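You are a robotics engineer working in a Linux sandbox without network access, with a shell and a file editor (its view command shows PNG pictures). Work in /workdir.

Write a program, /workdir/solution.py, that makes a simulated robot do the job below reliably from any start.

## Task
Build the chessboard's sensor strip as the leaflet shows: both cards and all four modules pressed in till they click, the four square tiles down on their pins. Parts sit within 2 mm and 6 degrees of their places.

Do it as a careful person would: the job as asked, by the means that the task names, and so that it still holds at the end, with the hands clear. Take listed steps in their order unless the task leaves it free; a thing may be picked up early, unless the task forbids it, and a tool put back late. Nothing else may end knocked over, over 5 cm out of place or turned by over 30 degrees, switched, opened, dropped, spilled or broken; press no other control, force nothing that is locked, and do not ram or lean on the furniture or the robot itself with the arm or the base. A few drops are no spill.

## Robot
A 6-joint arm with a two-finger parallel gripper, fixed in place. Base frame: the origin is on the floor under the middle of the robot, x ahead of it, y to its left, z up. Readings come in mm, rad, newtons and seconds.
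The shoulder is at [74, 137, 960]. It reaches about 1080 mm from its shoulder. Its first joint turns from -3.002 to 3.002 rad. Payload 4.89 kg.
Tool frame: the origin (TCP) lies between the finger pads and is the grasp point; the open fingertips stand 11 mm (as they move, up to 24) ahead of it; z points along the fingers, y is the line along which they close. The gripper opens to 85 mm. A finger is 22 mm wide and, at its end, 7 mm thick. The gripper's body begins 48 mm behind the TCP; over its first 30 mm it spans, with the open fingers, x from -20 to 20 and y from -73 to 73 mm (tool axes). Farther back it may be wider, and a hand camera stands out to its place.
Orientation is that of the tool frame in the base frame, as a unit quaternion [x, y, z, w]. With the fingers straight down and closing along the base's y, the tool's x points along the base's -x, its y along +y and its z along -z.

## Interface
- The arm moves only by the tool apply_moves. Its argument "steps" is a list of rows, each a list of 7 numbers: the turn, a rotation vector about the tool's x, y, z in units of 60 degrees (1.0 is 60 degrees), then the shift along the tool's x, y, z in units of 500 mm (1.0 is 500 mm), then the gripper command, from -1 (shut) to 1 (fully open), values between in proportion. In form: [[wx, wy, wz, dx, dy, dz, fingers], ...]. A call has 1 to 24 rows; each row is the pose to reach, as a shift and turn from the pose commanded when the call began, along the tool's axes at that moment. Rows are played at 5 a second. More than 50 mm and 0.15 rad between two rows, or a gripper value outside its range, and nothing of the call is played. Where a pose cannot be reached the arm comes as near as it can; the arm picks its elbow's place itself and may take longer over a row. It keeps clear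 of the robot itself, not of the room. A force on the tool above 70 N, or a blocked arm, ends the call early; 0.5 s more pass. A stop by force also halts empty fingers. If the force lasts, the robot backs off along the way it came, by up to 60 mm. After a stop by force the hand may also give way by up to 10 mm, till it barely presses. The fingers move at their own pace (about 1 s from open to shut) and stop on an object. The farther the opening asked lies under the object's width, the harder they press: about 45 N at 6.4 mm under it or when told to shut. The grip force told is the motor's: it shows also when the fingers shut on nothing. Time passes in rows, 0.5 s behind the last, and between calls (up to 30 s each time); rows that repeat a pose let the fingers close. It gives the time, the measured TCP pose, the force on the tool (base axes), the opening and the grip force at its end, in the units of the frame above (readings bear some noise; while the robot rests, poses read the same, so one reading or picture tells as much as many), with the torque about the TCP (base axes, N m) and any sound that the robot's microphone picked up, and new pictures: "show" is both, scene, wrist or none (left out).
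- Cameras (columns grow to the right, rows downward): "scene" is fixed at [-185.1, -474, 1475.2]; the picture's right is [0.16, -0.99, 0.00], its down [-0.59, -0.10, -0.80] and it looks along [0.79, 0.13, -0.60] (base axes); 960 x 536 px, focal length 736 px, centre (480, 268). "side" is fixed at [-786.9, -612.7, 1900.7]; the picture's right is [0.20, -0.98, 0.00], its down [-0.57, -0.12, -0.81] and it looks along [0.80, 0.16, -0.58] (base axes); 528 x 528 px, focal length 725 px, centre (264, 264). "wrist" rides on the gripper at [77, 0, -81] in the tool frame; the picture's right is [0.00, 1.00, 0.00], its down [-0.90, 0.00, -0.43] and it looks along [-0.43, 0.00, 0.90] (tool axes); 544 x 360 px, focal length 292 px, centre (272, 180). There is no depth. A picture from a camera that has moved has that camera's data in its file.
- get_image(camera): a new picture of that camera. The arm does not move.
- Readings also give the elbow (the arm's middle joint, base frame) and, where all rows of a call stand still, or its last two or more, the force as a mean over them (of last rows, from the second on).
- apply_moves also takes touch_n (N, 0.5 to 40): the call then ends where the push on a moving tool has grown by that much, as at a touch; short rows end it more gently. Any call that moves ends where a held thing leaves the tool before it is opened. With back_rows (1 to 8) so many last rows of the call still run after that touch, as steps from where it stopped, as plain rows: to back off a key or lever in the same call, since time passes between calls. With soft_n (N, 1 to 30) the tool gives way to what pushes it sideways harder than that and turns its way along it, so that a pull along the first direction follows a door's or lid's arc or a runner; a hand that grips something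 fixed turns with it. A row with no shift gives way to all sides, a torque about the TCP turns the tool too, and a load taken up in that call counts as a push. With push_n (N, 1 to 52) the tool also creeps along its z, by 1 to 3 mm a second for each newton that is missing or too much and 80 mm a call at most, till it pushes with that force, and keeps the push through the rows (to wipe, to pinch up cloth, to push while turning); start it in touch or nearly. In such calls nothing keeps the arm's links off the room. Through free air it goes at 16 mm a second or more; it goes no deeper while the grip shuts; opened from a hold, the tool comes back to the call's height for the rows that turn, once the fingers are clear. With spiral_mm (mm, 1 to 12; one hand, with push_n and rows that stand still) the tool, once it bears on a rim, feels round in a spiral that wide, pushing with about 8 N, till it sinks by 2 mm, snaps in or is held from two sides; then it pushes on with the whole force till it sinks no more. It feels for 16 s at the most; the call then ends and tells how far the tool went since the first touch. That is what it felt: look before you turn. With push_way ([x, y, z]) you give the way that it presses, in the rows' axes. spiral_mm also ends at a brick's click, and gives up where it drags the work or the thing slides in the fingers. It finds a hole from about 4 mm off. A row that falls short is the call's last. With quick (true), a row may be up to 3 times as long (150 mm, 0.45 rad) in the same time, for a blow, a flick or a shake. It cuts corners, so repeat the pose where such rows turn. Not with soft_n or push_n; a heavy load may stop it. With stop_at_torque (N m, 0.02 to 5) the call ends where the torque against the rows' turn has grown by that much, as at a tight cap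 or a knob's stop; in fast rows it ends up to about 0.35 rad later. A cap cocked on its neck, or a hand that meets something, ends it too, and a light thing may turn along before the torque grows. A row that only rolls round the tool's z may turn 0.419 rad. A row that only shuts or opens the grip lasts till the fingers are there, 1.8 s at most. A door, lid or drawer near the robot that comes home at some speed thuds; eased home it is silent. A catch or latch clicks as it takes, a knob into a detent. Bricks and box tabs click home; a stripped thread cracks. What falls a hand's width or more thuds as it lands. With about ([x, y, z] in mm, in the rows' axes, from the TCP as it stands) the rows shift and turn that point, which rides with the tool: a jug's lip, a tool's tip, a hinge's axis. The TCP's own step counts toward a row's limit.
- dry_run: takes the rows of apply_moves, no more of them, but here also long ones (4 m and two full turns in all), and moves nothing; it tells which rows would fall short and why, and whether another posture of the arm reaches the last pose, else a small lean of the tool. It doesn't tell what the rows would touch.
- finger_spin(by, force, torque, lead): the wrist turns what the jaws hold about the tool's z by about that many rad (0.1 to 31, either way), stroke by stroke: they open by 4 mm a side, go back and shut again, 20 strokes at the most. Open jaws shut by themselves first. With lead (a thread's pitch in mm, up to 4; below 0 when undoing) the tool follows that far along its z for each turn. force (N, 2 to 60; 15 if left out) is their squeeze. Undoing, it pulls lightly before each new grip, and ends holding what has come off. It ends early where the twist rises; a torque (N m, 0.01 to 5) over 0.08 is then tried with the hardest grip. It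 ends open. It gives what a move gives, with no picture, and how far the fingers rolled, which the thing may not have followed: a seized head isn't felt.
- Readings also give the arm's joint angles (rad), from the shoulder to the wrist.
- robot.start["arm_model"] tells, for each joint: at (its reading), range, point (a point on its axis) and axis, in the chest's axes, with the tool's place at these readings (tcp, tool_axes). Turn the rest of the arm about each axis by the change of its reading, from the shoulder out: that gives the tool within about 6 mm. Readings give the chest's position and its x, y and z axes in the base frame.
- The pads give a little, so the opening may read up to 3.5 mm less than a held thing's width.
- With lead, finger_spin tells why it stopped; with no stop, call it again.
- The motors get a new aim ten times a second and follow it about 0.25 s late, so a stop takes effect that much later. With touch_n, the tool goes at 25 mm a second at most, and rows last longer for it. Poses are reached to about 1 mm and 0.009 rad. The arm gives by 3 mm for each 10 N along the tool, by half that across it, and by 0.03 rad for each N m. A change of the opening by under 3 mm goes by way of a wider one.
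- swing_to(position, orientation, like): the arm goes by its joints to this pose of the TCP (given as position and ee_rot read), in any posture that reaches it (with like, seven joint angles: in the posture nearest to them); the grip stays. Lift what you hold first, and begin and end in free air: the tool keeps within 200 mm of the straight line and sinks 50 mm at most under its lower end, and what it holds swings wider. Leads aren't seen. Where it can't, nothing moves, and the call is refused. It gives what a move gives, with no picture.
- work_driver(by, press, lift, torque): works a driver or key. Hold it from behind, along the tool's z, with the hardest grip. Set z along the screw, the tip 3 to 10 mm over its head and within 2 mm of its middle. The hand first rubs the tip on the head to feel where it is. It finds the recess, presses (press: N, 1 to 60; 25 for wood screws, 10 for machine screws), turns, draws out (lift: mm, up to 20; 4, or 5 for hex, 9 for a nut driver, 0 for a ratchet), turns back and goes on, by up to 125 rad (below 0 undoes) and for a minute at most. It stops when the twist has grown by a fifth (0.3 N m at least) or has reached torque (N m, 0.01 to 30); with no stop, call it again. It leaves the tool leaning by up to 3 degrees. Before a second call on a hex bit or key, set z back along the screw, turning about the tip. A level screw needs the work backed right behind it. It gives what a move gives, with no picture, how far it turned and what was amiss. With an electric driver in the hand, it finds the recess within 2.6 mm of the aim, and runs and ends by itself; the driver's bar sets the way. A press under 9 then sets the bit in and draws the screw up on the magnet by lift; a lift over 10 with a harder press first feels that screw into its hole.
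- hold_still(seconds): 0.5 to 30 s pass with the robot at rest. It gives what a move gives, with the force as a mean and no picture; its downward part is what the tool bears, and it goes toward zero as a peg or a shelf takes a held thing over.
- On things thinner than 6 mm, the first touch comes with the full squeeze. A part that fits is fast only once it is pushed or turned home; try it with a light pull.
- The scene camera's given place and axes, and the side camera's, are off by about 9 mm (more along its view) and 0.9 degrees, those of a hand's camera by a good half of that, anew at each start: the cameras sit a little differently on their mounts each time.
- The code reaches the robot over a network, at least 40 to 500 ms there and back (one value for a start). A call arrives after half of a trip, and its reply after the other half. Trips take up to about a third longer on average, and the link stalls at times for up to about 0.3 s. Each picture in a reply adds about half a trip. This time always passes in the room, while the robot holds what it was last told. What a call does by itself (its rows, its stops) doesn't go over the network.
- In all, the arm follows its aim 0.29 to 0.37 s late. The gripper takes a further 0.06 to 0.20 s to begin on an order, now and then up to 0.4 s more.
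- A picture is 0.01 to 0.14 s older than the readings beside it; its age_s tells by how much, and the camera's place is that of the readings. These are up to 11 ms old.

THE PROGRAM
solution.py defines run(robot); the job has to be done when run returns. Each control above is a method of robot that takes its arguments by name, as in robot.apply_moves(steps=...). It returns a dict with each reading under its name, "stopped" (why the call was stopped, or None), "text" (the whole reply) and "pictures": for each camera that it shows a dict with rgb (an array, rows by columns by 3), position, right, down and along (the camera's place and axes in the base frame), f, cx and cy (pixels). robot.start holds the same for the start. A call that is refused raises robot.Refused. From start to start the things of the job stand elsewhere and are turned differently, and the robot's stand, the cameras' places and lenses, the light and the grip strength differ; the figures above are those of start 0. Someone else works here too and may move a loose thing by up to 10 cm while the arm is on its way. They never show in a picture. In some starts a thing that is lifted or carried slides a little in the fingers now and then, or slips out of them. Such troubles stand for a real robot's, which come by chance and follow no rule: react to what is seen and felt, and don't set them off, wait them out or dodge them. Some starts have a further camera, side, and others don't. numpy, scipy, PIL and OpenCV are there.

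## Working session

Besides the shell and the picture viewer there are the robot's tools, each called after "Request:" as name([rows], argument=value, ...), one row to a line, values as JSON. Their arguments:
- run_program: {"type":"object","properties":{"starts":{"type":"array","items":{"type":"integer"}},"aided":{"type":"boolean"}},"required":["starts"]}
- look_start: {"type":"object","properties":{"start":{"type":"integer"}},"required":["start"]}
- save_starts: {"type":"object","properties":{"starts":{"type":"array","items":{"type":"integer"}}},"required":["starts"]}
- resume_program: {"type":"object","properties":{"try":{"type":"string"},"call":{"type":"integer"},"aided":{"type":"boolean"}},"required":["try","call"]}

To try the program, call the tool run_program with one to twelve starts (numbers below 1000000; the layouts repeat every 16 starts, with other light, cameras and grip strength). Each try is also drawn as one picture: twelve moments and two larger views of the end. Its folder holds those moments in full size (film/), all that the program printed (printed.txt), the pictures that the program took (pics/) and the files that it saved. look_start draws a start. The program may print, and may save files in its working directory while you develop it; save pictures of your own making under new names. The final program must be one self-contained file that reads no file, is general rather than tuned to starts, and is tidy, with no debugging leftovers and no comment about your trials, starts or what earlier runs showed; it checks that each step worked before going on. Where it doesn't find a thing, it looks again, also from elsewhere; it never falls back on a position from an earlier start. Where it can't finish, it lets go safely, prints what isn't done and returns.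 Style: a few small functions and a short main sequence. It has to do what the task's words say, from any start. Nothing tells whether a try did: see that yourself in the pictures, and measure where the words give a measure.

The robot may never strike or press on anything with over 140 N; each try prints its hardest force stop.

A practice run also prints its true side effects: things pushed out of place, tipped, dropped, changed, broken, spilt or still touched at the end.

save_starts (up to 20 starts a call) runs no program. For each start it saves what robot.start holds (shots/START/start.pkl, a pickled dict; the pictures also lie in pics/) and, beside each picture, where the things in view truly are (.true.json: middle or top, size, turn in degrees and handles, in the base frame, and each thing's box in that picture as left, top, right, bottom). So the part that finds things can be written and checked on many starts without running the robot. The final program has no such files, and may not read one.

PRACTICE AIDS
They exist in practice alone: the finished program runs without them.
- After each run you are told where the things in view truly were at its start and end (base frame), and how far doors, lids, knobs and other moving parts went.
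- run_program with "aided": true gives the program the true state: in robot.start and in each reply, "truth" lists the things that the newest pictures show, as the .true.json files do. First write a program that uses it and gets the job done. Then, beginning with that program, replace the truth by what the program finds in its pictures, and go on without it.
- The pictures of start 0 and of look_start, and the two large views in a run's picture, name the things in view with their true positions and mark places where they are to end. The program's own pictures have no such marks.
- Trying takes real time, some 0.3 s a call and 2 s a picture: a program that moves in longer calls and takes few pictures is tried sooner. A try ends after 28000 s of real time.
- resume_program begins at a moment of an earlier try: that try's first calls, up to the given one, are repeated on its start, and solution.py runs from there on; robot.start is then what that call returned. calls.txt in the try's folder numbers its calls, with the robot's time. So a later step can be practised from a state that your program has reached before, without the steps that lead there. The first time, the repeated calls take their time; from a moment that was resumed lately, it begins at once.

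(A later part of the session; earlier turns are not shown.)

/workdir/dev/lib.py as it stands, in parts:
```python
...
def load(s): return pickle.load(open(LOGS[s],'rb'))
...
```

```bash
cd /workdir; ls; ls dev; cat dev/geom.py dev/hand.py
```

```text
dev
pics
runs
shots
solution.py
start0
base.py
cal.pkl
carrier_fit.py
fit0.py
geom.py
hand.py
lib.py
show.py
t1.py
t2.py
t3.py
t4.py
t_data.py
things.py
vision.py
wb.pkl
import itertools

import cv2
import numpy as np
from scipy import ndimage
from scipy.optimize import least_squares
from scipy.spatial.transform import Rotation

EX, EY, EZ = np.eye(3)
PAINTS = ("red", "blue", "green", "orange", "brown", "cream", "black", "any")


# ---------------------------------------------------------------- poses (4 x 4 matrices, mm)

def pose(at=(0, 0, 0), axes=None):
    out = np.eye(4)
    out[:3, 3] = at
    if axes is not None:
        out[:3, :3] = axes
    return out


def turn(axis, degrees):
    return pose(axes=Rotation.from_rotvec(np.radians(degrees) * np.asarray(axis, float)).as_matrix())


def nudge(six):
    """The pose for a shift (mm) and a rotation vector (rad)."""
    return pose(six[:3], Rotation.from_rotvec(six[3:]).as_matrix())


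def six_of(move):
    return np.r_[move[:3, 3], Rotation.from_matrix(move[:3, :3]).as_rotvec()]


def inv(p):
    return pose(-p[:3, :3].T @ p[:3, 3], p[:3, :3].T)


def carry(p, points):
    return points @ p[:3, :3].T + p[:3, 3]


def unit(v):
    return v / (np.linalg.norm(v, axis=-1, keepdims=True) + 1e-12)


def angle(a, b):
    return np.degrees(np.arccos(np.clip(np.sum(unit(a) * unit(b), -1), -1, 1)))


def gap(a, b):
    """Distance (mm) and angle (degrees) between two poses."""
    six = six_of(inv(a) @ b)
    return np.linalg.norm(six[:3]), np.degrees(np.linalg.norm(six[3:]))


def spread(low, high, step):
    count = max(1, int(round((high - low) / step)))
    return low + (np.arange(count) + 0.5) * (high - low) / count


# ---------------------------------------------------------------- shapes

class Shape:
    """A rigid thing as solids, sampled edges and sampled coloured skin."""

    def __init__(self, step=2.0):
        self.step, self.solids, self._edges, self._skin = step, [], [], []

    def edge(self, at, along, face, other, smooth=False, bright=(0, 0, 0)):
        """Edge points between two faces; bright points to the lighter side, where that is known."""
        at = np.atleast_2d(at)
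        columns = [np.broadcast_to(c, at.shape) for c in (at, along, face, other, bright)]
        self._edges.append(np.hstack(columns + [np.full((len(at), 1), smooth)]))

    def line(self, a, b, face, other, **more):
        length = np.linalg.norm(b - a)
        margin = min(0.8, length / 3)
        self.edge(a + spread(margin, length - margin, self.step)[:, None] * unit(b - a), unit(b - a), face, other, **more)

    def outline(self, middle, half, face=EZ, bright=0):
        """A flat rectangle's border; bright is 1 if it is lighter than what lies round it, -1 if darker."""
        middle, half = np.array(middle, float), np.array(half, float)
        i, j = np.nonzero(np.abs(face) < 0.5)[0]
        for (a, b), side in itertools.product(((i, j), (j, i)), (-1, 1)):
            out, run = side * np.eye(3)[a], np.eye(3)[b] * half[b]
            self.line(middle + out * half[a] - run, middle + out * half[a] + run, face, face, bright=-bright * out)

    def ring(self, middle, radius, face=EZ, rim=False, bright=0):
        a = spread(0, 2 * np.pi, min(0.6, self.step / radius))
        out = np.c_[np.cos(a), np.sin(a), 0 * a]
        self.edge(middle + radius * out, np.cross(EZ, out), face, out if rim else face, bright=-bright * out)

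    def solid(self, low, high, round_=False):
        low, high = np.array(low, float), np.array(high, float)
        self.solids.append(((low + high) / 2, (high - low) / 2, round_))
        return self.solids[-1][:2]

    def skin(self, at, face, area, paint):
        self._skin.append(np.c_[at, np.broadcast_to(face, at.shape), np.full((len(at), 2), (area / len(at), PAINTS.index(paint)))])

    def box(self, low, high, paint, sides=None, top=None):
        middle, half = self.solid(low, high)
        axes = np.eye(3)
        for k, i, j in ((0, 1, 2), (1, 2, 0), (2, 0, 1)):
            for a, b in itertools.product((-1, 1), repeat=2):
                mid = middle + a * half[i] * axes[i] + b * half[j] * axes[j]
                self.line(mid - half[k] * axes[k], mid + half[k] * axes[k], a * axes[i], b * axes[j])
            steps = [spread(-half[n], half[n], 1.5 * self.step) for n in (i, j)]
            grid = np.array([a * axes[i] + b * axes[j] for a, b in itertools.product(*steps)])
            for side in (-1, 1):
                colour = (sides if k < 2 else top if side > 0 else None) or paint
                self.skin(middle + side * half[k] * axes[k] + grid, side * axes[k], 4 * half[i] * half[j], colour)

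    def drum(self, x, y, radius, low, high, paint):
        self.solid((x - radius, y - radius, low), (x + radius, y + radius, high), True)
        grid = np.array(list(itertools.product(spread(-radius, radius, 1.5 * self.step), repeat=2)))
        grid = grid[np.hypot(*grid.T) < radius] + (x, y)
        for z, face in ((low, -EZ), (high, EZ)):
            self.ring(np.array([x, y, z]), radius, face, rim=True)
            self.skin(np.c_[grid, np.full(len(grid), z)], face, np.pi * radius ** 2, paint)
        for a in np.arange(0, 360, 10):
            before, out, after = (turn(EZ, a + d)[:3, 0] for d in (-5, 0, 5))
            foot = np.array([x, y, low]) + radius * out
            self.line(foot, foot + (high - low) * EZ, before, after, smooth=True)
            self.skin(foot + np.outer(spread(0, high - low, 3 * self.step), EZ), out, radius * (high - low) / 5.7, paint)

    def done(self):
        e = np.vstack(self._edges)
        self.at, self.along, self.face, self.other, self.bright = (e[:, k:k + 3] for k in range(0, 15, 3))
        self.smooth = e[:, 15] > 0
        if self._skin:
            s = np.vstack(self._skin)
            self.spots, self.normals, self.areas, self.paints = s[:, :3], s[:, 3:6], s[:, 6], s[:, 7].astype(int)
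        return self


def blocked(solids, eye, points, slack=0.3):
    """Which points are hidden from the eye by a solid (all in one frame)."""
    ray = points - eye
    ray = np.where(np.abs(ray) < 1e-9, 1e-9, ray)
    end = 1 - slack / np.linalg.norm(ray, axis=-1)
    hidden = np.zeros(ray.shape[:-1], bool)
    for middle, half, round_ in solids:
        half, start = np.maximum(half - slack / 3, 0.01), eye - middle
        a, b = (-half - start) / ray, (half - start) / ray
        near, far = np.minimum(a, b), np.maximum(a, b)
        if round_:
            qa, qb = np.sum(ray[..., :2] ** 2, -1), np.sum(ray[..., :2] * start[..., :2], -1)
            root = np.sqrt(np.maximum(qb ** 2 - qa * (np.sum(start[..., :2] ** 2, -1) - half[0] ** 2), 0))
            near[..., 0], far[..., 0] = (-qb - root) / qa, (-qb + root) / qa
        near, far = near.max(-1), far.min(-1)
        hidden |= (near < far) & (near < end) & (far > 0)
    return hidden
# ---------------------------------------------------------------- the hand's own build

OPEN = 85.0
CAMERA_AT = np.array([77.0, 0, -81])
CAMERA_ALONG = np.array([-0.431, 0, 0.902])


def tip_ahead(opening):
    """How far the fingertips stand ahead of the TCP: they swing on links."""
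    return np.sqrt(57.5 ** 2 - (opening / 2 - 5.5) ** 2) - 33


def down(yaw):
    """Fingers down, the camera standing out toward yaw (degrees)."""
    return turn(EZ, yaw) @ turn(EX, 180)


def finger_solids(opening):
    """Boxes round the fingers, for what they hide from the hand's camera."""
    tip, inner = tip_ahead(opening), opening / 2
    boxes = ((12, inner + 4, 5, tip - 19, 20), (14, inner + 10, 5, tip - 30, 18), (21, inner + 13, 20, tip - 62, 22))
    return [(np.array([0, side * y, z]), np.array([hx, hy, hz]), False) for hx, y, hy, z, hz in boxes for side in (-1, 1)]


def hand_balls(opening):
    """Balls (x, y, z, radius) in the tool frame that stand for the hand."""
    tip, inner = tip_ahead(opening), opening / 2
    balls = []
    for side in (-1, 1):
        balls += [(x, side * (inner + y), tip - 0.5, 0.5) for x in (-10.5, -5, 0, 5, 10.5) for y in (0.5, 6.5)]
        balls += [(x, side * (inner + 3.5), tip - z, 3.5) for x in (-7.5, 0, 7.5) for z in (5, 11, 18, 25, 32)]
        balls += [(x, side * (inner + 8), tip - z, 4) for x in (-4, 4) for z in (18, 26, 34)]
        balls += [(x, side * (inner + y), tip - 50, 10) for x in (-10, 10) for y in (6, 21)]
        balls += [(x, side * y, z, 12) for x in (-8, 8) for y, z in ((inner / 3 + 47, -60), (inner / 4 + 50, -82), (22, -59))]
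    balls += [(0, 0, z, 42) for z in range(-105, -300, -30)]
    balls += [(83, 0, -93, 23), (55, 0, -112, 14), (-44, 0, -94, 20), (-44, 0, -114, 20)]
    return np.array(balls)


def posture(tools, shoulder):
    """For tool poses: the stretch of the arm (mm), the last joint's angle (degrees) and balls round the wrist."""
    x, z = tools[..., :3, 0], tools[..., :3, 2]
    wrist = tools[..., :3, 3] - 242 * z
    out = wrist - shoulder
    swing = np.arctan2(out[..., 1], out[..., 0]) - np.arcsin(134 / np.maximum(np.hypot(out[..., 0], out[..., 1]), 135))
    aside = np.stack([-np.sin(swing), np.cos(swing), 0 * swing], -1)
    link = unit(np.cross(z, aside))
    forearm_end = wrist - 100 * link - 134 * aside
    roll = np.degrees(np.arctan2(np.sum(x * np.cross(link, z), -1), -np.sum(x * link, -1)))
    balls = np.stack([wrist - 100 * link, forearm_end, forearm_end - 30 * aside], -2)
    return np.linalg.norm(forearm_end - shoulder, axis=-1), roll, balls


def distance(obstacles, points):
    """Least signed distance from points to obstacles, each a pose with a box or a cylinder in it."""
    least = np.full(points.shape[:-1], 200.0)
    flat = points.reshape(-1, 3)
    low, high = flat.min(0), flat.max(0)
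    for place, (middle, half, round_) in obstacles:
        centre, span = carry(place, middle), np.abs(place[:3, :3]) @ half
        if np.any(centre - span > high + 70) or np.any(centre + span < low - 70):
            continue
        local = (points - centre) @ place[:3, :3]
        over = np.abs(local) - half
        if round_:
            over = np.stack([np.hypot(local[..., 0], local[..., 1]) - half[0], over[..., 2]], -1)
        least = np.minimum(least, np.linalg.norm(np.maximum(over, 0), axis=-1) + np.minimum(over.max(-1), 0))
    return least


def placed(poses, points):
    """Points carried by each of many poses."""
    return points @ np.swapaxes(poses[:, :3, :3], 1, 2) + poses[:, None, :3, 3]


class Hand:
    """The arm, moved by poses in the base frame."""

    def __init__(self, robot):
        self.robot = robot
        self.shoulder = np.array(robot.start["chest position"]) + robot.start["arm_model"]["point"][0]
        self.read(robot.start)
        self.aim, self.asked = self.now, OPEN

    def read(self, reply):
        self.reply = reply
        self.now = pose(reply["position"], Rotation.from_quat(reply["ee_rot"]).as_matrix())
        self.opening = reply["opening"]
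        return reply

    def reaches(self, tools):
        stretch, roll, _ = posture(tools, self.shoulder)
        return (stretch > 205) & (stretch < 803) & (np.abs(roll) < 166)

    def clearance(self, tools, opening, obstacles):
        """For each tool pose, the room between the hand and the obstacles; bulky parts keep a margin."""
        balls = hand_balls(opening)
        margin = balls[:, 3] + np.clip(balls[:, 3] - 6, 0, 5)
        room = (distance(obstacles, placed(tools, balls[:, :3])) - margin).min(1)
        return np.minimum(room, distance(obstacles, posture(tools, self.shoulder)[2]).min(1) - 75)

    def play(self, poses, opening=None, **options):
        """Go through the poses, one to a row; the options hold for every call, pictures come with the last."""
        self.asked = self.asked if opening is None else opening
        grip = float(np.clip(2 * self.asked / OPEN - 1, -1, 1))
        show = options.pop("show", "none")
        sag, twist = pose(self.aim[:3, 3] - self.now[:3, 3]), pose(axes=self.now[:3, :3].T @ self.aim[:3, :3])
        aims = [sag @ p @ twist for p in poses]
        for first in range(0, len(aims), 24):
            batch = aims[first:first + 24]
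            sixes = [six_of(inv(self.aim) @ p) for p in batch]
            rows = [[*map(float, six[3:] / np.radians(60)), *map(float, six[:3] / 500), grip] for six in sixes]
            self.read(self.robot.apply_moves(steps=rows, show=show if first + 24 >= len(aims) else "none", **options))
            cut_short = self.reply["stopped"] or gap(self.now, batch[-1])[0] > 15
            self.aim = self.now if cut_short else batch[-1]
            if cut_short:
                break
        return self.reply

    def way(self, start, goal, step=45.0):
        """Poses from start to goal; the hand rolls the way round that the last joint allows."""
        def split(tool):
            lean = Rotation.align_vectors([tool[:3, 2]], [-EZ])[0]
            x = lean.inv().apply(tool[:3, 0])
            free = np.degrees(np.arctan2(*(self.shoulder - tool[:3, 3])[1::-1])) - 15
            return np.r_[tool[:3, 3], lean.as_rotvec(), free], np.degrees(np.arctan2(x[1], x[0]))

        (a, yaw_a), (b, yaw_b) = split(start), split(goal)
        roll = posture(start, self.shoulder)[1] - posture(goal, self.shoulder)[1] + (b[6] - a[6] + 180) % 360 - 180
        roll += (yaw_b - yaw_a - roll + 180) % 360 - 180
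        count = np.ceil(max(np.linalg.norm(b[:3] - a[:3]) / step,
                            np.hypot(np.linalg.norm(b[3:6] - a[3:6]), np.radians(roll)) / 0.135, 1))
        return [nudge((a + (b - a) * t)[:6]) @ down(yaw_a + roll * t) for t in np.arange(1, count + 1) / count]

    def line(self, goal, opening=None, step=45.0, rest=0, **options):
        return self.play(self.way(self.now, goal, step) + [goal] * rest, opening, **options)

    def travel(self, goal, floor, opening=None, **options):
        """Up till the TCP is above floor, across and down to the goal, where the hand comes to rest."""
        stops = [self.now]
        near = gap(self.now, goal)
        if near[0] > 25 or near[1] > 15:
            stops += [pose((0, 0, floor - end[2, 3])) @ end for end in (self.now, goal) if end[2, 3] < floor - 3]
        stops.append(goal)
        poses = [p for a, b in zip(stops, stops[1:]) for p in self.way(a, b)]
        return self.play(poses + [goal] * 2, opening, **options)


def looking(at, yaw, tilt, away, below=0.0):
    """The tool pose that shows a point from this far; with tilt the camera comes down to a lower view."""
    axes = down(yaw) @ turn(EY, -tilt)
    ray = carry(turn(EY, -below), CAMERA_ALONG)
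    return pose(at) @ axes @ pose(-CAMERA_AT - away * ray)
```

```bash
cd /workdir; cat dev/things.py dev/vision.py dev/lib.py dev/t_data.py
```

```text
# ---------------------------------------------------------------- the kit
# A part's origin is the middle of its foot, z points up, x runs along its contact blade.
# The carrier's origin is the middle of its underside, x runs from the posts to the module sockets.

BLADE = 6.3
RIM, POST_TOP, PIN_TOP = 23.6, 39.3, 48.0
SOCKETS = ((-122.5, 0, 23.3), (-14.5, 0, 23.3), (92, 22, 22.3), (148, 22, 10.3), (90, -28, 13.3), (146, -28, 18.3))
POSTS = [(-149.5 + 54 * k, y) for k in range(4) for y in (-19.5, 19.5)]


def carrier_shape():
    s = Shape(3.0)
    s.solid((-180, -50, 0), (180, 50, 14.2))
    for out, run in ((EX * 176, EY * 46), (EY * 46, EX * 176)):
        for side, (z, face) in itertools.product((out, -out), ((14.2, -EZ), (15.5, EZ))):
            s.line(side - run + z * EZ, side + run + z * EZ, face, unit(side), smooth=True, bright=unit(side))
    for x, y, half in SOCKETS:
        s.solid((x - half, y - 5.3, 14), (x + half, y + 5.3, RIM))
        s.outline((x, y, RIM), (half + 0.1, 5.4, 0), bright=1)
        s.outline((x, y, RIM), (half - 3.15, 2.15, 0), bright=-1)
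    for x, y in POSTS:
        s.solid((x - 6, y - 6, 14), (x + 6, y + 6, POST_TOP), True)
        s.solid((x - 2.5, y - 2.5, POST_TOP), (x + 2.5, y + 2.5, PIN_TOP), True)
    return s.done()


def plug_shape(blade):
    s = Shape()
    s.box((-blade, -2, 0), (blade, 2, BLADE), "black", "any")
    return s


def card_shape():
    s = plug_shape(20)
    s.box((-40, -10, BLADE), (40, 10, 16.5), "black", top="red")
    s.outline((0, 0, 17.3), (5.3, 4.3, 0), bright=-1)
    for x in (-27, 27):
        s.solid((x - 3.5, -3.5, 16), (x + 3.5, 3.5, 19.3), True)
        s.ring(np.array([x, 0, 19.3]), 2.4, bright=-1)
    return s.done()


def processor_shape():
    s = plug_shape(19)
    s.box((-23, -9.9, BLADE), (23, 9.9, 16.2), "blue")
    s.box((-8, -7, 16.2), (8, 7, 18.6), "any")
    for x in (-16, 16):
        s.outline((x, 0, 16.9), (3.2, 4.1, 0))
    return s.done()


def beeper_shape():
    s = plug_shape(7)
    s.drum(0, 0, 11.85, BLADE, 17.9, "black")
    s.ring(np.array([0, 0, 18.2]), 2, bright=1)
    return s.done()


def block_shape(ways, paint):
    s = plug_shape(2.5 * ways)
    s.box((-2.5 * ways - 1.85, -7.85, BLADE), (2.5 * ways + 1.85, 7.85, 20.9), paint)
    for x in spread(-2.5 * ways, 2.5 * ways, 5):
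        s.ring(np.array([x, 0, 21]), 1.7)
        for side in (-1, 1):
            s.outline((x, side * 8, 11.7), (1.5, 0, 2), side * EY, bright=-1)
    return s.done()


def tile_shape(paint):
    s = Shape()
    s.box((-26.4, -26.4, 0.2), (26.4, 26.4, 9.8), paint, "any")
    for (y, radius), (z, face) in itertools.product(((-19.6, 2.8), (0, 3.3), (19.6, 2.8)), ((9.8, EZ), (0.2, -EZ))):
        s.ring(np.array([0, y, z]), radius, face, bright=-1)
    return s.done()


class Kind:
    """A sort of part: its shape, the body that the fingers hold, and the paints that give it away."""

    def __init__(self, name, shape, paints, count=1):
        self.name, self.shape, self.paints, self.count = name, shape, paints, count
        self.middle, self.half, self.round = max(shape.solids, key=lambda solid: solid[1].prod())
        self.flat = "tile" in name
        self.corners = np.array([m + h * s for m, h, _ in shape.solids for s in itertools.product((-1, 1), repeat=3)])
        if self.round:
            self.corners = shape.at[::3]


CARRIER = carrier_shape()
CARD = Kind("sensor card", card_shape(), ("red", "black"), 2)
DARK_TILE = Kind("dark square tile", tile_shape("brown"), ("brown",), 2)
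LIGHT_TILE = Kind("light square tile", tile_shape("cream"), ("cream",), 2)
PROCESSOR = Kind("processor module", processor_shape(), ("blue",))
BEEPER = Kind("beeper", beeper_shape(), ("black",))
ORANGE = Kind("orange terminal block", block_shape(4, "orange"), ("orange",))
GREEN = Kind("green terminal block", block_shape(6, "green"), ("green",))
KINDS = (CARD, DARK_TILE, LIGHT_TILE, PROCESSOR, BEEPER, ORANGE, GREEN)
# ---------------------------------------------------------------- fitting shapes to pictures

class View:
    """One picture with its camera; mount is the hand camera's offset from its given place."""

    def __init__(self, reply, name="wrist", mount=np.eye(4)):
        p = reply["pictures"][name]
        self.rgb, self.focal, self.middle = p["rgb"].astype(np.float32), p["f"], np.array([p["cx"], p["cy"]]) - 0.5
        self.given = pose(p["position"], Rotation.from_matrix(np.array([p["right"], p["down"], p["along"]]).T).as_matrix())
        self.camera = self.given @ mount
        self.tool = pose(reply["position"], Rotation.from_quat(reply["ee_rot"]).as_matrix())
        self.fingers = [(self.tool, solid) for solid in finger_solids(reply["opening"])]
        self.size = np.array(self.rgb.shape[1::-1])
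        self._maps = None

    def pixels(self, local):
        """Pixels of points in the camera's frame."""
        return self.middle + self.focal * local[..., :2] / np.maximum(local[..., 2:], 1)

    def project(self, points):
        return self.pixels(carry(inv(self.camera), points))

    def on_level(self, pixels, z):
        """Where the rays through these pixels meet the height z."""
        rays = np.c_[(np.atleast_2d(pixels) - self.middle) / self.focal, np.ones(len(np.atleast_2d(pixels)))]
        rays = rays @ self.camera[:3, :3].T
        return self.camera[:3, 3] + rays * ((z - self.camera[2, 3]) / np.minimum(rays[:, 2:], -0.05))

    def shows(self, points, hiders=(), border=4):
        """Which points lie in the picture, hidden neither by the fingers nor by the hiders."""
        at = self.project(points)
        seen = np.all((at > border) & (at < self.size - 1 - border), -1)
        for place, solid in self.fingers + list(hiders):
            back = inv(place)
            seen &= ~blocked([solid], carry(back, self.camera[:3, 3]), carry(back, points))
        return seen

    def colours(self, pixels):
        grid = pixels.reshape(len(pixels), -1, 2).astype(np.float32)
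        taken = cv2.remap(self.rgb, grid[..., 0], grid[..., 1], cv2.INTER_CUBIC, borderMode=cv2.BORDER_REPLICATE)
        return taken.reshape(*pixels.shape[:-1], 3)


def solids_at(shape, place):
    return [(place, solid) for solid in shape.solids]


def facing_edges(shape, eye):
    """Which edge points of a shape an eye in the shape's frame sees."""
    toward = unit(eye - shape.at)
    a, b = np.sum(toward * shape.face, 1), np.sum(toward * shape.other, 1)
    seen = np.where(shape.smooth, a * b < 0, np.maximum(a, b) > 0.12)
    seen[seen] = ~blocked(shape.solids, eye, shape.at[seen])
    return seen


def find_edges(view, shape, place, reach, hiders=()):
    """For each visible edge point: the point, the picture's edge within reach pixels, its normal and its strength."""
    seen = facing_edges(shape, carry(inv(place), view.camera[:3, 3]))
    seen[seen] = view.shows(carry(place, shape.at[seen]), hiders, reach + 3)
    points = shape.at[seen]
    if not len(points):
        return points, np.zeros((0, 2)), np.zeros((0, 2)), np.zeros(0)
    at = view.project(carry(place, points))
    along = unit(view.project(carry(place, points + 0.1 * shape.along[seen])) - at)
    normal = np.c_[-along[:, 1], along[:, 0]]
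    lighter = np.sign(np.sum((view.project(carry(place, points + 0.1 * shape.bright[seen])) - at) * normal, 1))[:, None]
    steps = np.arange(-reach - 1.5, reach + 1.6, 0.5)
    across = at[:, None] + steps[:, None] * normal[:, None]
    profile = sum(view.colours(across + k * along[:, None]) for k in (-1, 0, 1)) / 3
    change, steps = profile[:, 3:] - profile[:, :-3], (steps[3:] + steps[:-3]) / 2
    size = np.where(lighter == 0, np.linalg.norm(change, axis=2), np.maximum(change.sum(2) * lighter, 0) / 1.73)
    peaks = (size[:, 1:-1] >= size[:, :-2]) & (size[:, 1:-1] > size[:, 2:])
    rows = np.arange(len(at))
    best = 1 + np.argmax(peaks * np.sqrt(size[:, 1:-1]) * np.exp(-(steps[1:-1] / reach) ** 2), 1)
    before, top, after = (size[rows, best + k] for k in (-1, 0, 1))
    offset = steps[best] + 0.25 * np.clip((before - after) / (before - 2 * top + after - 1e-6), -1, 1)
    strength = peaks[rows, best - 1] * np.clip((top - 4) / (6 + 0.15 * profile[rows, best + 1].mean(1)), 0, 1)
    return points, at + offset[:, None] * normal, normal, strength


def adjust(views, shape, place_in, sigmas, reaches, hiders=()):
    """Fit numbers (0 give or take sigmas) so that the shape at place_in(view, numbers) meets the pictures' edges.

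    Gives the numbers and, for each view, the share of the shape's edge points that found an edge."""
    sigmas = np.asarray(sigmas, float)
    x, shares = np.zeros(len(sigmas)), []
    for reach in reaches:
        found = [find_edges(v, shape, place_in(v, x * sigmas), reach, hiders) for v in views]
        strength = np.concatenate([f[3] for f in found])

        def misses(y):
            return [np.sum((v.project(carry(place_in(v, y * sigmas), points)) - at) * normal, 1)
                    for v, (points, at, normal, _) in zip(views, found)]

        miss = np.concatenate(misses(x))
        slopes = np.stack([np.concatenate(misses(x + 1e-3 * e)) - miss for e in np.eye(len(x))], 1) / 1e-3
        change = np.zeros(len(x))
        for width in (reach, reach / 2, reach / 3, reach / 4):
            weight = strength / (1 + ((miss + slopes @ change) / width) ** 2) ** 2 / (0.5 * reach) ** 2
            change = np.linalg.solve((slopes.T * weight) @ slopes + np.eye(len(x)), -(slopes.T * weight) @ miss - x)
        x = x + change
        shares = [np.sum(f[3] * np.exp(-(m / 0.8) ** 2)) / max(len(m), 20) for f, m in zip(found, misses(x))]
    return x * sigmas, np.array(shares)


def refine(views, shape, place, shift=5.0, degrees=8.0, reaches=(3, 3, 2, 2, 1.5), hiders=()):
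    """The pose near place that fits the edges best; shift and degrees say how far off it may be, per axis."""
    sigmas = np.r_[np.broadcast_to(shift, 3), np.radians(np.broadcast_to(degrees, 3))]
    six, shares = adjust(views, shape, lambda view, x: place @ nudge(x), sigmas, reaches, hiders)
    return place @ nudge(six), shares


def calibrate(views, shape, place):
    """The hand camera's offset and the carrier's level pose, from views taken with the hand turned differently."""
    def place_in(view, x):
        return view.camera @ inv(view.given @ nudge(x[6:])) @ place @ nudge(x[:6])

    own = [refine([v], shape, place, 8, (2, 2, 3), (12, 12, 8, 8, 5, 3, 2))[0] for v in views]
    sigmas = np.array([10, 10, 10, 3e-4, 3e-4, 0.05, 6, 6, 10, 0.02, 0.02, 0.02])
    corners = np.array([(x, y, 15.0) for x in (-150, 150) for y in (-45, 45)])

    def apart(x):
        return np.concatenate([(carry(place_in(v, x * sigmas), corners) - carry(p, corners)).ravel() for v, p in zip(views, own)] + [0.3 * x])

    first = least_squares(apart, np.zeros(12), loss="soft_l1").x * sigmas
    more, shares = adjust(views, shape, lambda view, x: place_in(view, first + x), sigmas, (3, 2, 2, 1.5))
    return nudge((first + more)[6:]), place @ nudge((first + more)[:6]), shares
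import pickle,glob,sys,time,os
_D='/workdir/dev/'
for _f in ['geom','hand','things','vision','find','plan','job']:
    if os.path.exists(_D+_f+'.py'): exec(compile(open(_D+_f+'.py').read(),_D+_f+'.py','exec'))
from show import sheet,rectify
np.set_printoptions(suppress=True,linewidth=200,precision=2)
LOGS={int(f.split('start')[1].split('/')[0]):f for f in glob.glob('/workdir/runs/00[67]_start*/log.pkl')}
def load(s): return pickle.load(open(LOGS[s],'rb'))
def truth_of(L,name):
    for t,r in L:
        for q in r['truth']:
            if q['name']==name: return q
def overlay(v,items,k=3,crop=None,dots=True):
    im=cv2.resize(v.rgb,None,fx=k,fy=k,interpolation=cv2.INTER_CUBIC).clip(0,255)
    im=(255*(im/255)**0.7).astype(np.uint8)
    for shape,P in items:
        if not dots: break
        seen=facing_edges(shape,carry(inv(P),v.camera[:3,3]))
        for p in v.project(carry(P,shape.at[seen])): cv2.circle(im,tuple(int(round(x)) for x in (p+.5)*k-.5),1 if k>2 else 0,(255,0,255),-1)
    if crop:
        c=(v.project(carry(items[0][1],np.array([0,0,10.])))*k).astype(int); im=cv2.getRectSubPix(im,(crop[0]*k,crop[1]*k),(float(c[0]),float(c[1])))
    return im[::-1,::-1].copy()
import pickle
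def run(robot):
    h=Hand(robot); log=[]
    T={}
    truth=robot.start['truth']
    def keep(tag):
        r=h.reply
        if r['stopped']: print('STOP',tag,r['stopped'])
        if 'wrist' in r.get('pictures',{}): log.append((tag,r))
    log.append(('start',robot.start))
    r=h.travel(pose((480,-300,1100))@down(135),1050,show='both'); keep('high')
    truth=r['truth']+[t for t in truth if not any(t['name']==q['name'] and np.linalg.norm(np.subtract(t['centre'],q['centre']))<3 for q in r['truth'])]
    c=[t for t in truth if t['name']=='strip carrier'][0]
    C=pose((c['centre'][0],c['centre'][1],754))@turn(EZ,c['yaw'])
    for x,yaw,tilt in ((-90,45,0),(-60,135,22),(60,135,-22),(90,225,0)):
        h.travel(looking(carry(C,np.array([x,0,20.])),yaw,tilt,195),860,show='wrist'); keep('cal')
    for u,v in ((300,40),(300,-150),(0,-150),(0,40),(-300,40),(-300,-150)):
        at=carry(C,np.array([u,v,0.]))
        cands=np.array([looking(at,135,t,335) for t in (-15,-5,5,15,25,35,-25,-35)])
        ok=h.reaches(cands)
        h.travel(cands[ok.argmax()],900,show='wrist'); keep('survey')
    obs=[(C@pose((80,187,-14))@turn(EX,-27),(np.array([0,10,150.]),np.array([215,12,150.]),False)),(C,(np.array([0,0,-30.]),np.array([900,900,30.]),False)),(C,(np.array([0,0,24.]),np.array([180,50,24.]),False))]
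    parts=[t for t in truth if any(k in t['name'] for k in('tile','card','module','beeper','block'))]
    parts.sort(key=lambda t:-t['centre'][0]-t['centre'][1])
    print(len(parts),'parts')
    flip=1
    obs+=[(pose(t['centre']),(np.zeros(3),np.array([t['size'][0]*.7]*2+[18.]),True)) for t in parts]
    for i,t in enumerate(parts):
        at=np.array(t['centre'],float); flip=-flip
        plan=[(135+45*flip,15,165,0,860),(135-45*flip,15,165,0,860)]
        if t['name']=='beeper': plan+=[(135-45*flip,36,140,12,850),(135,36,140,12,850),(135+45*flip,36,140,12,850)]
        for yaw,tilt,d,below,fl in plan:
            opts=[(yaw+dy,tilt+dt) for dy in range(-90,91,10) for dt in (0,-10,-20,10,20)]
            opts.sort(key=lambda o:abs(o[0]-yaw)+3*abs(o[1]-tilt))
            cands=np.array([looking(at,y,tl,d,below) for y,tl in opts])
            ok=h.reaches(cands)&(h.clearance(cands,85,obs)>5)
            if not ok.any(): print('no view',t['name']); continue
            g=cands[ok.argmax()]
            h.travel(g,fl,show='wrist'); keep(f'part{i}:'+t['name'])
            e=gap(g,h.now)
            if e[0]>2.5 or e[1]>1: print(t['name'],opts[ok.argmax()],np.round(e,1),np.round(posture(g,h.shoulder)[:2]),h.reply['joint angles'])
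    print(np.round(posture(h.now,h.shoulder)[:2]),h.reply['joint angles'])
    pickle.dump(log,open('log.pkl','wb'))
```

View /workdir/start0/pics/000_scene.png

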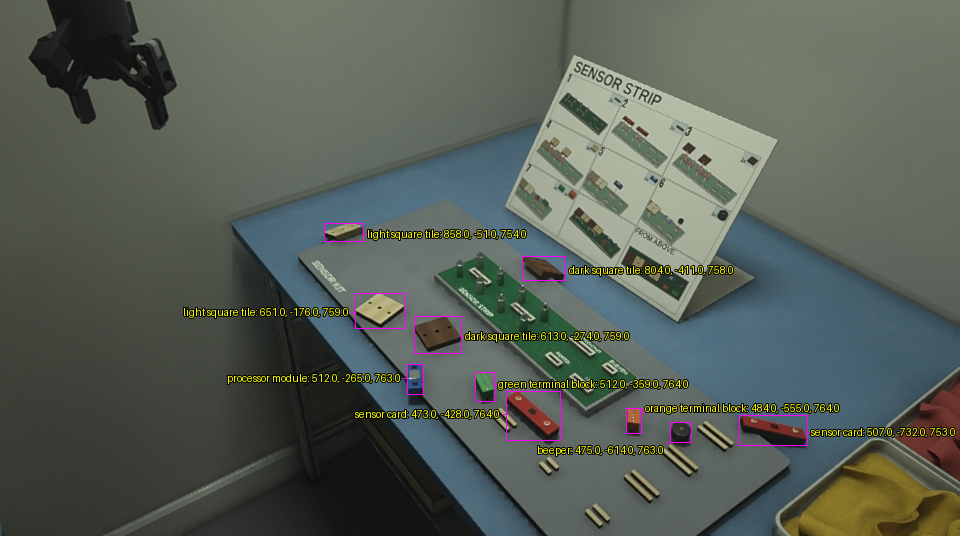

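```bash
cd /workdir; cat dev/t1.py dev/t3.py; python -c "
import pickle
r=pickle.load(open('shots/0/start.pkl','rb'))
print(r['text'])
"; cat shots/0/pics/*scene.true.json | head -c 3500; ls runs; ls runs/007_start16; nproc; free -g
```

```text
from lib import *
sh=carrier_shape(); out={}
for s in sorted(LOGS):
    L=load(s); c=truth_of(L,'strip carrier'); P=pose((*c['centre'][:2],754))@turn(EZ,c['yaw'])
    vs=[View(r) for t,r in L if t=='cal']; t0=time.time()
    H,C,shr=calibrate(vs,sh,P@nudge(np.array([4,-4,5,0,0,.01])))
    print(s,six_of(H)*[1,1,1,57,57,57],six_of(inv(P)@C)*[1,1,1,57,57,57],shr,round(time.time()-t0,1), six_of(inv(vs[0].tool)@vs[0].given@H)[:3])
    out[s]=(H,C)
pickle.dump(out,open('cal.pkl','wb'))
L=load(18)
for t,r in L:
    if 'card' in t: print(r['text'].split('elbow')[1][:400].replace('\n',' | '))
from lib import *
CAL=pickle.load(open('cal.pkl','rb'))
def plug(blade,d):
    s = Shape(); s.box((-blade, -2, 0), (blade, 2, d['bl']), "black", "any"); return s
def card(d):
    s = plug(20,d)
    s.box((-d['L'], -d['W'], d['bl']), (d['L'], d['W'], d['a']), "black")
    s.box((-d['L'], -d['W'], d['a']), (d['L'], d['W'], d['b']), "red")
    s.outline((0,0,d['e']), (d['c'], d['d'], 0), bright=-1)
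    for x in (-d['f'], d['f']): s.ring(np.array([x, 0, d['g']]), d['h'],bright=1); s.ring(np.array([x, 0, d['g']]), d['i'],bright=-1)
    return s.done()
def proc(d):
    s = plug(19,d)
    s.box((-d['L'], -d['W'], d['bl']), (d['L'], d['W'], d['b']), "blue")
    s.outline((0,0,d['e']), (d['c'], d['d'], 0))
    for x in (-d['f'], d['f']): s.outline((x, 0, d['g']), (d['h'],d['i'],0))
    return s.done()
def beeper(d):
    s = plug(7,d); s.drum(0,0,d['L'],d['bl'],d['b'],'black'); s.ring(np.array([0,0,d['g']]),d['h'],bright=1); return s.done()
def block(n,paint):
  def f(d):
    s = plug(2.5*n,d); s.box((-d['L'], -d['W'], d['bl']), (d['L'], d['W'], d['b']), paint)
    for k in range(n):
        x=(k-(n-1)/2)*d['p']; s.ring(np.array([x,d['y'],d['b']]),d['h']); s.outline((x,-d['W'],d['z']),(d['c'],0,d['d']),-EY,bright=-1)
    return s.done()
  return f
def tile(d):
    s=Shape(); s.box((-d['L'],-d['L'],d['bl']),(d['L'],d['L'],d['b']),'brown')
    for y,r in ((-d['f'],d['h']),(0,d['i']),(d['f'],d['h'])): s.ring(np.array([0,y,d['b']]),r,bright=-1)
    return s.done()
K={'sensor card':(card,dict(bl=6,L=40,W=10,a=16,b=17.6,e=18.5,c=4.5,d=4,f=27,g=19.4,h=3.7,i=2.4)),
'processor module':(proc,dict(bl=6,L=23,W=10,b=17,e=18.6,c=8,d=7,f=16,g=17.5,h=3,i=4)),
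'beeper':(beeper,dict(bl=6,L=12,b=18,g=18.1,h=2)),
'orange terminal block':(block(4,'orange'),dict(bl=6,L=12,W=8,b=21,p=5,y=0,h=1.6,z=11,c=1.5,d=1.8)),
'green terminal block':(block(6,'green'),dict(bl=6,L=17,W=8,b=21,p=5,y=0,h=1.6,z=11,c=1.5,d=1.8)),
'square tile':(tile,dict(bl=0,L=26.5,b=10,f=19.5,h=2.7,i=3.2))}
def cases(name):
    out=[]
    for s in sorted(LOGS):
        L=load(s); g={}
        for t,r in L:
            if t.startswith('part') and name in t: g.setdefault(t,[]).append(r)
        for t,rs in g.items():
            vs=[View(r,mount=CAL[s][0]) for r in rs]
            qs=[q for q in rs[-1]['truth'] if q['name']==t.split(':')[1]]
            if not qs: continue
            q=min(qs,key=lambda q:np.linalg.norm(vs[-1].project(np.array(q['centre']))-(272,190)))
            if q['tilt'] or np.linalg.norm(vs[0].project(np.array(q['centre']))-(272,190))>60: continue
            out.append((vs,pose((*q['centre'][:2],q['foot_top_z'][0]+CAL[s][1][2,3]-754))@turn(EZ,q['yaw'])))
    return out
if __name__=='__main__':
  ims=[]
  for name,(f,d) in K.items():
    cs=cases(name)[:9]
    for rnd in range(3):
        sh=f(d); cs=[(vs,refine(vs,sh,P,(2,2,.02),(.1,.1,2))[0]) for vs,P in cs]
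        def sc(d):
            sh=f(d); tot=n=0
            for vs,P in cs:
                for v in vs:
                    pts,at,nm,w=find_edges(v,sh,P,2); m=np.sum((v.project(carry(P,pts))-at)*nm,1); tot+=np.sum(w*np.exp(-(m/.8)**2)); n+=len(m)
            return tot/n
        for k in d:
            if name=='square tile' and k=='bl' and 0: continue
            st=(.5,.25,.1)[rnd]; vals=d[k]+st*np.arange(-2,3); d[k]=round(float(vals[np.argmax([sc({**d,k:x}) for x in vals])]),2)
    print(name,len(cs),round(sc(d),2),d)
    for vs,P in cs[:2]:
        for v in vs[:2]: ims.append(overlay(v,[(f(d),P)],3,(150,120)))
  sheet(ims,4,'/workdir/pics/a.png',0.8)
clock: 0.0
position: [553.4, 85.9, 1100.9]
ee_rot: [0.0, 1.0, 0.0, 0.0]
contact_force: [-0.6, 0.6, -0.4]
torque: [0.02, 0.03, 0.04]
opening: 85.4
finger_force: 0.1
joint angles: [-0.098, -0.016, 0.0, 1.695, 1.679, 1.571, -0.098]
elbow: [55.1, 6.8, 1383.7]
chest position: [-0.0, -0.0, 960.0]
chest axes: [[1.0, -0.0002, 0.0], [0.0002, 1.0, 0.0], [0.0, 0.0, 1.0]]
{"time_s": 0.0, "things": [{"name": "dark square tile", "centre": [804.0, -411.0, 758.0], "size": [53.0, 53.0, 10.0], "yaw": -49.0, "tilt": 29, "foot_top_z": [740.0, 776.0], "box": [522, 256, 565, 280]}, {"name": "light square tile", "centre": [858.0, -51.0, 754.0], "size": [53.0, 53.0, 10.0], "yaw": 46.0, "tilt": 20, "foot_top_z": [740.0, 768.0], "box": [324, 223, 363, 241]}, {"name": "dark square tile", "centre": [613.0, -274.0, 759.0], "size": [53.0, 53.0, 10.0], "yaw": 36.0, "tilt": 0, "foot_top_z": [754.0, 764.0], "box": [414, 316, 461, 353]}, {"name": "light square tile", "centre": [651.0, -176.0, 759.0], "size": [53.0, 53.0, 10.0], "yaw": -28.0, "tilt": 0, "foot_top_z": [754.0, 764.0], "box": [355, 293, 404, 328]}, {"name": "sensor card", "centre": [507.0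, -732.0, 753.0], "size": [80.0, 20.0, 20.0], "yaw": 91.0, "tilt": 14, "foot_top_z": [735.0, 771.0], "box": [739, 415, 807, 445]}, {"name": "sensor card", "centre": [473.0, -428.0, 764.0], "size": [80.0, 20.0, 20.0], "yaw": -132.0, "tilt": 0, "foot_top_z": [754.0, 773.0], "box": [506, 391, 560, 440]}, {"name": "processor module", "centre": [512.0, -265.0, 763.0], "size": [46.0, 20.0, 19.0], "yaw": 15.0, "tilt": 0, "foot_top_z": [754.0, 773.0], "box": [407, 364, 423, 394]}, {"name": "beeper", "centre": [475.0, -614.0, 763.0], "size": [24.0, 24.0, 18.0], "yaw": -64.0, "tilt": 0, "foot_top_z": [754.0, 772.0], "box": [670, 422, 691, 442]}, {"name": "orange terminal block", "centre": [484.0, -555.0, 764.0], "size": [24.0, 16.0, 21.0], "yaw": 177.0, "tilt": 0, "foot_top_z": [754.0, 775.0], "box": [626, 408, 641, 433]}, {"name": "green terminal block", "centre": [512.0, -359.0, 764.0], "size": [34.0, 16.0, 21.0], "yaw": -152.0, "tilt": 0, "foot_top_z": [754.0, 775.0], "box": [475, 372, 494, 401]}]}002_start1
003_start2
004_start2
005_start2
006_start5
006_start7
007_start16
007_start17
007_start18
007_start19
007_start20
007_start26
007_start29
calls.txt
film
film.png
log.pkl
pics
printed.txt
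solution.py
2
               total        used        free      shared  buff/cache   available
Mem:               3           0           3           0           0           3
Swap:              0           0           0
```

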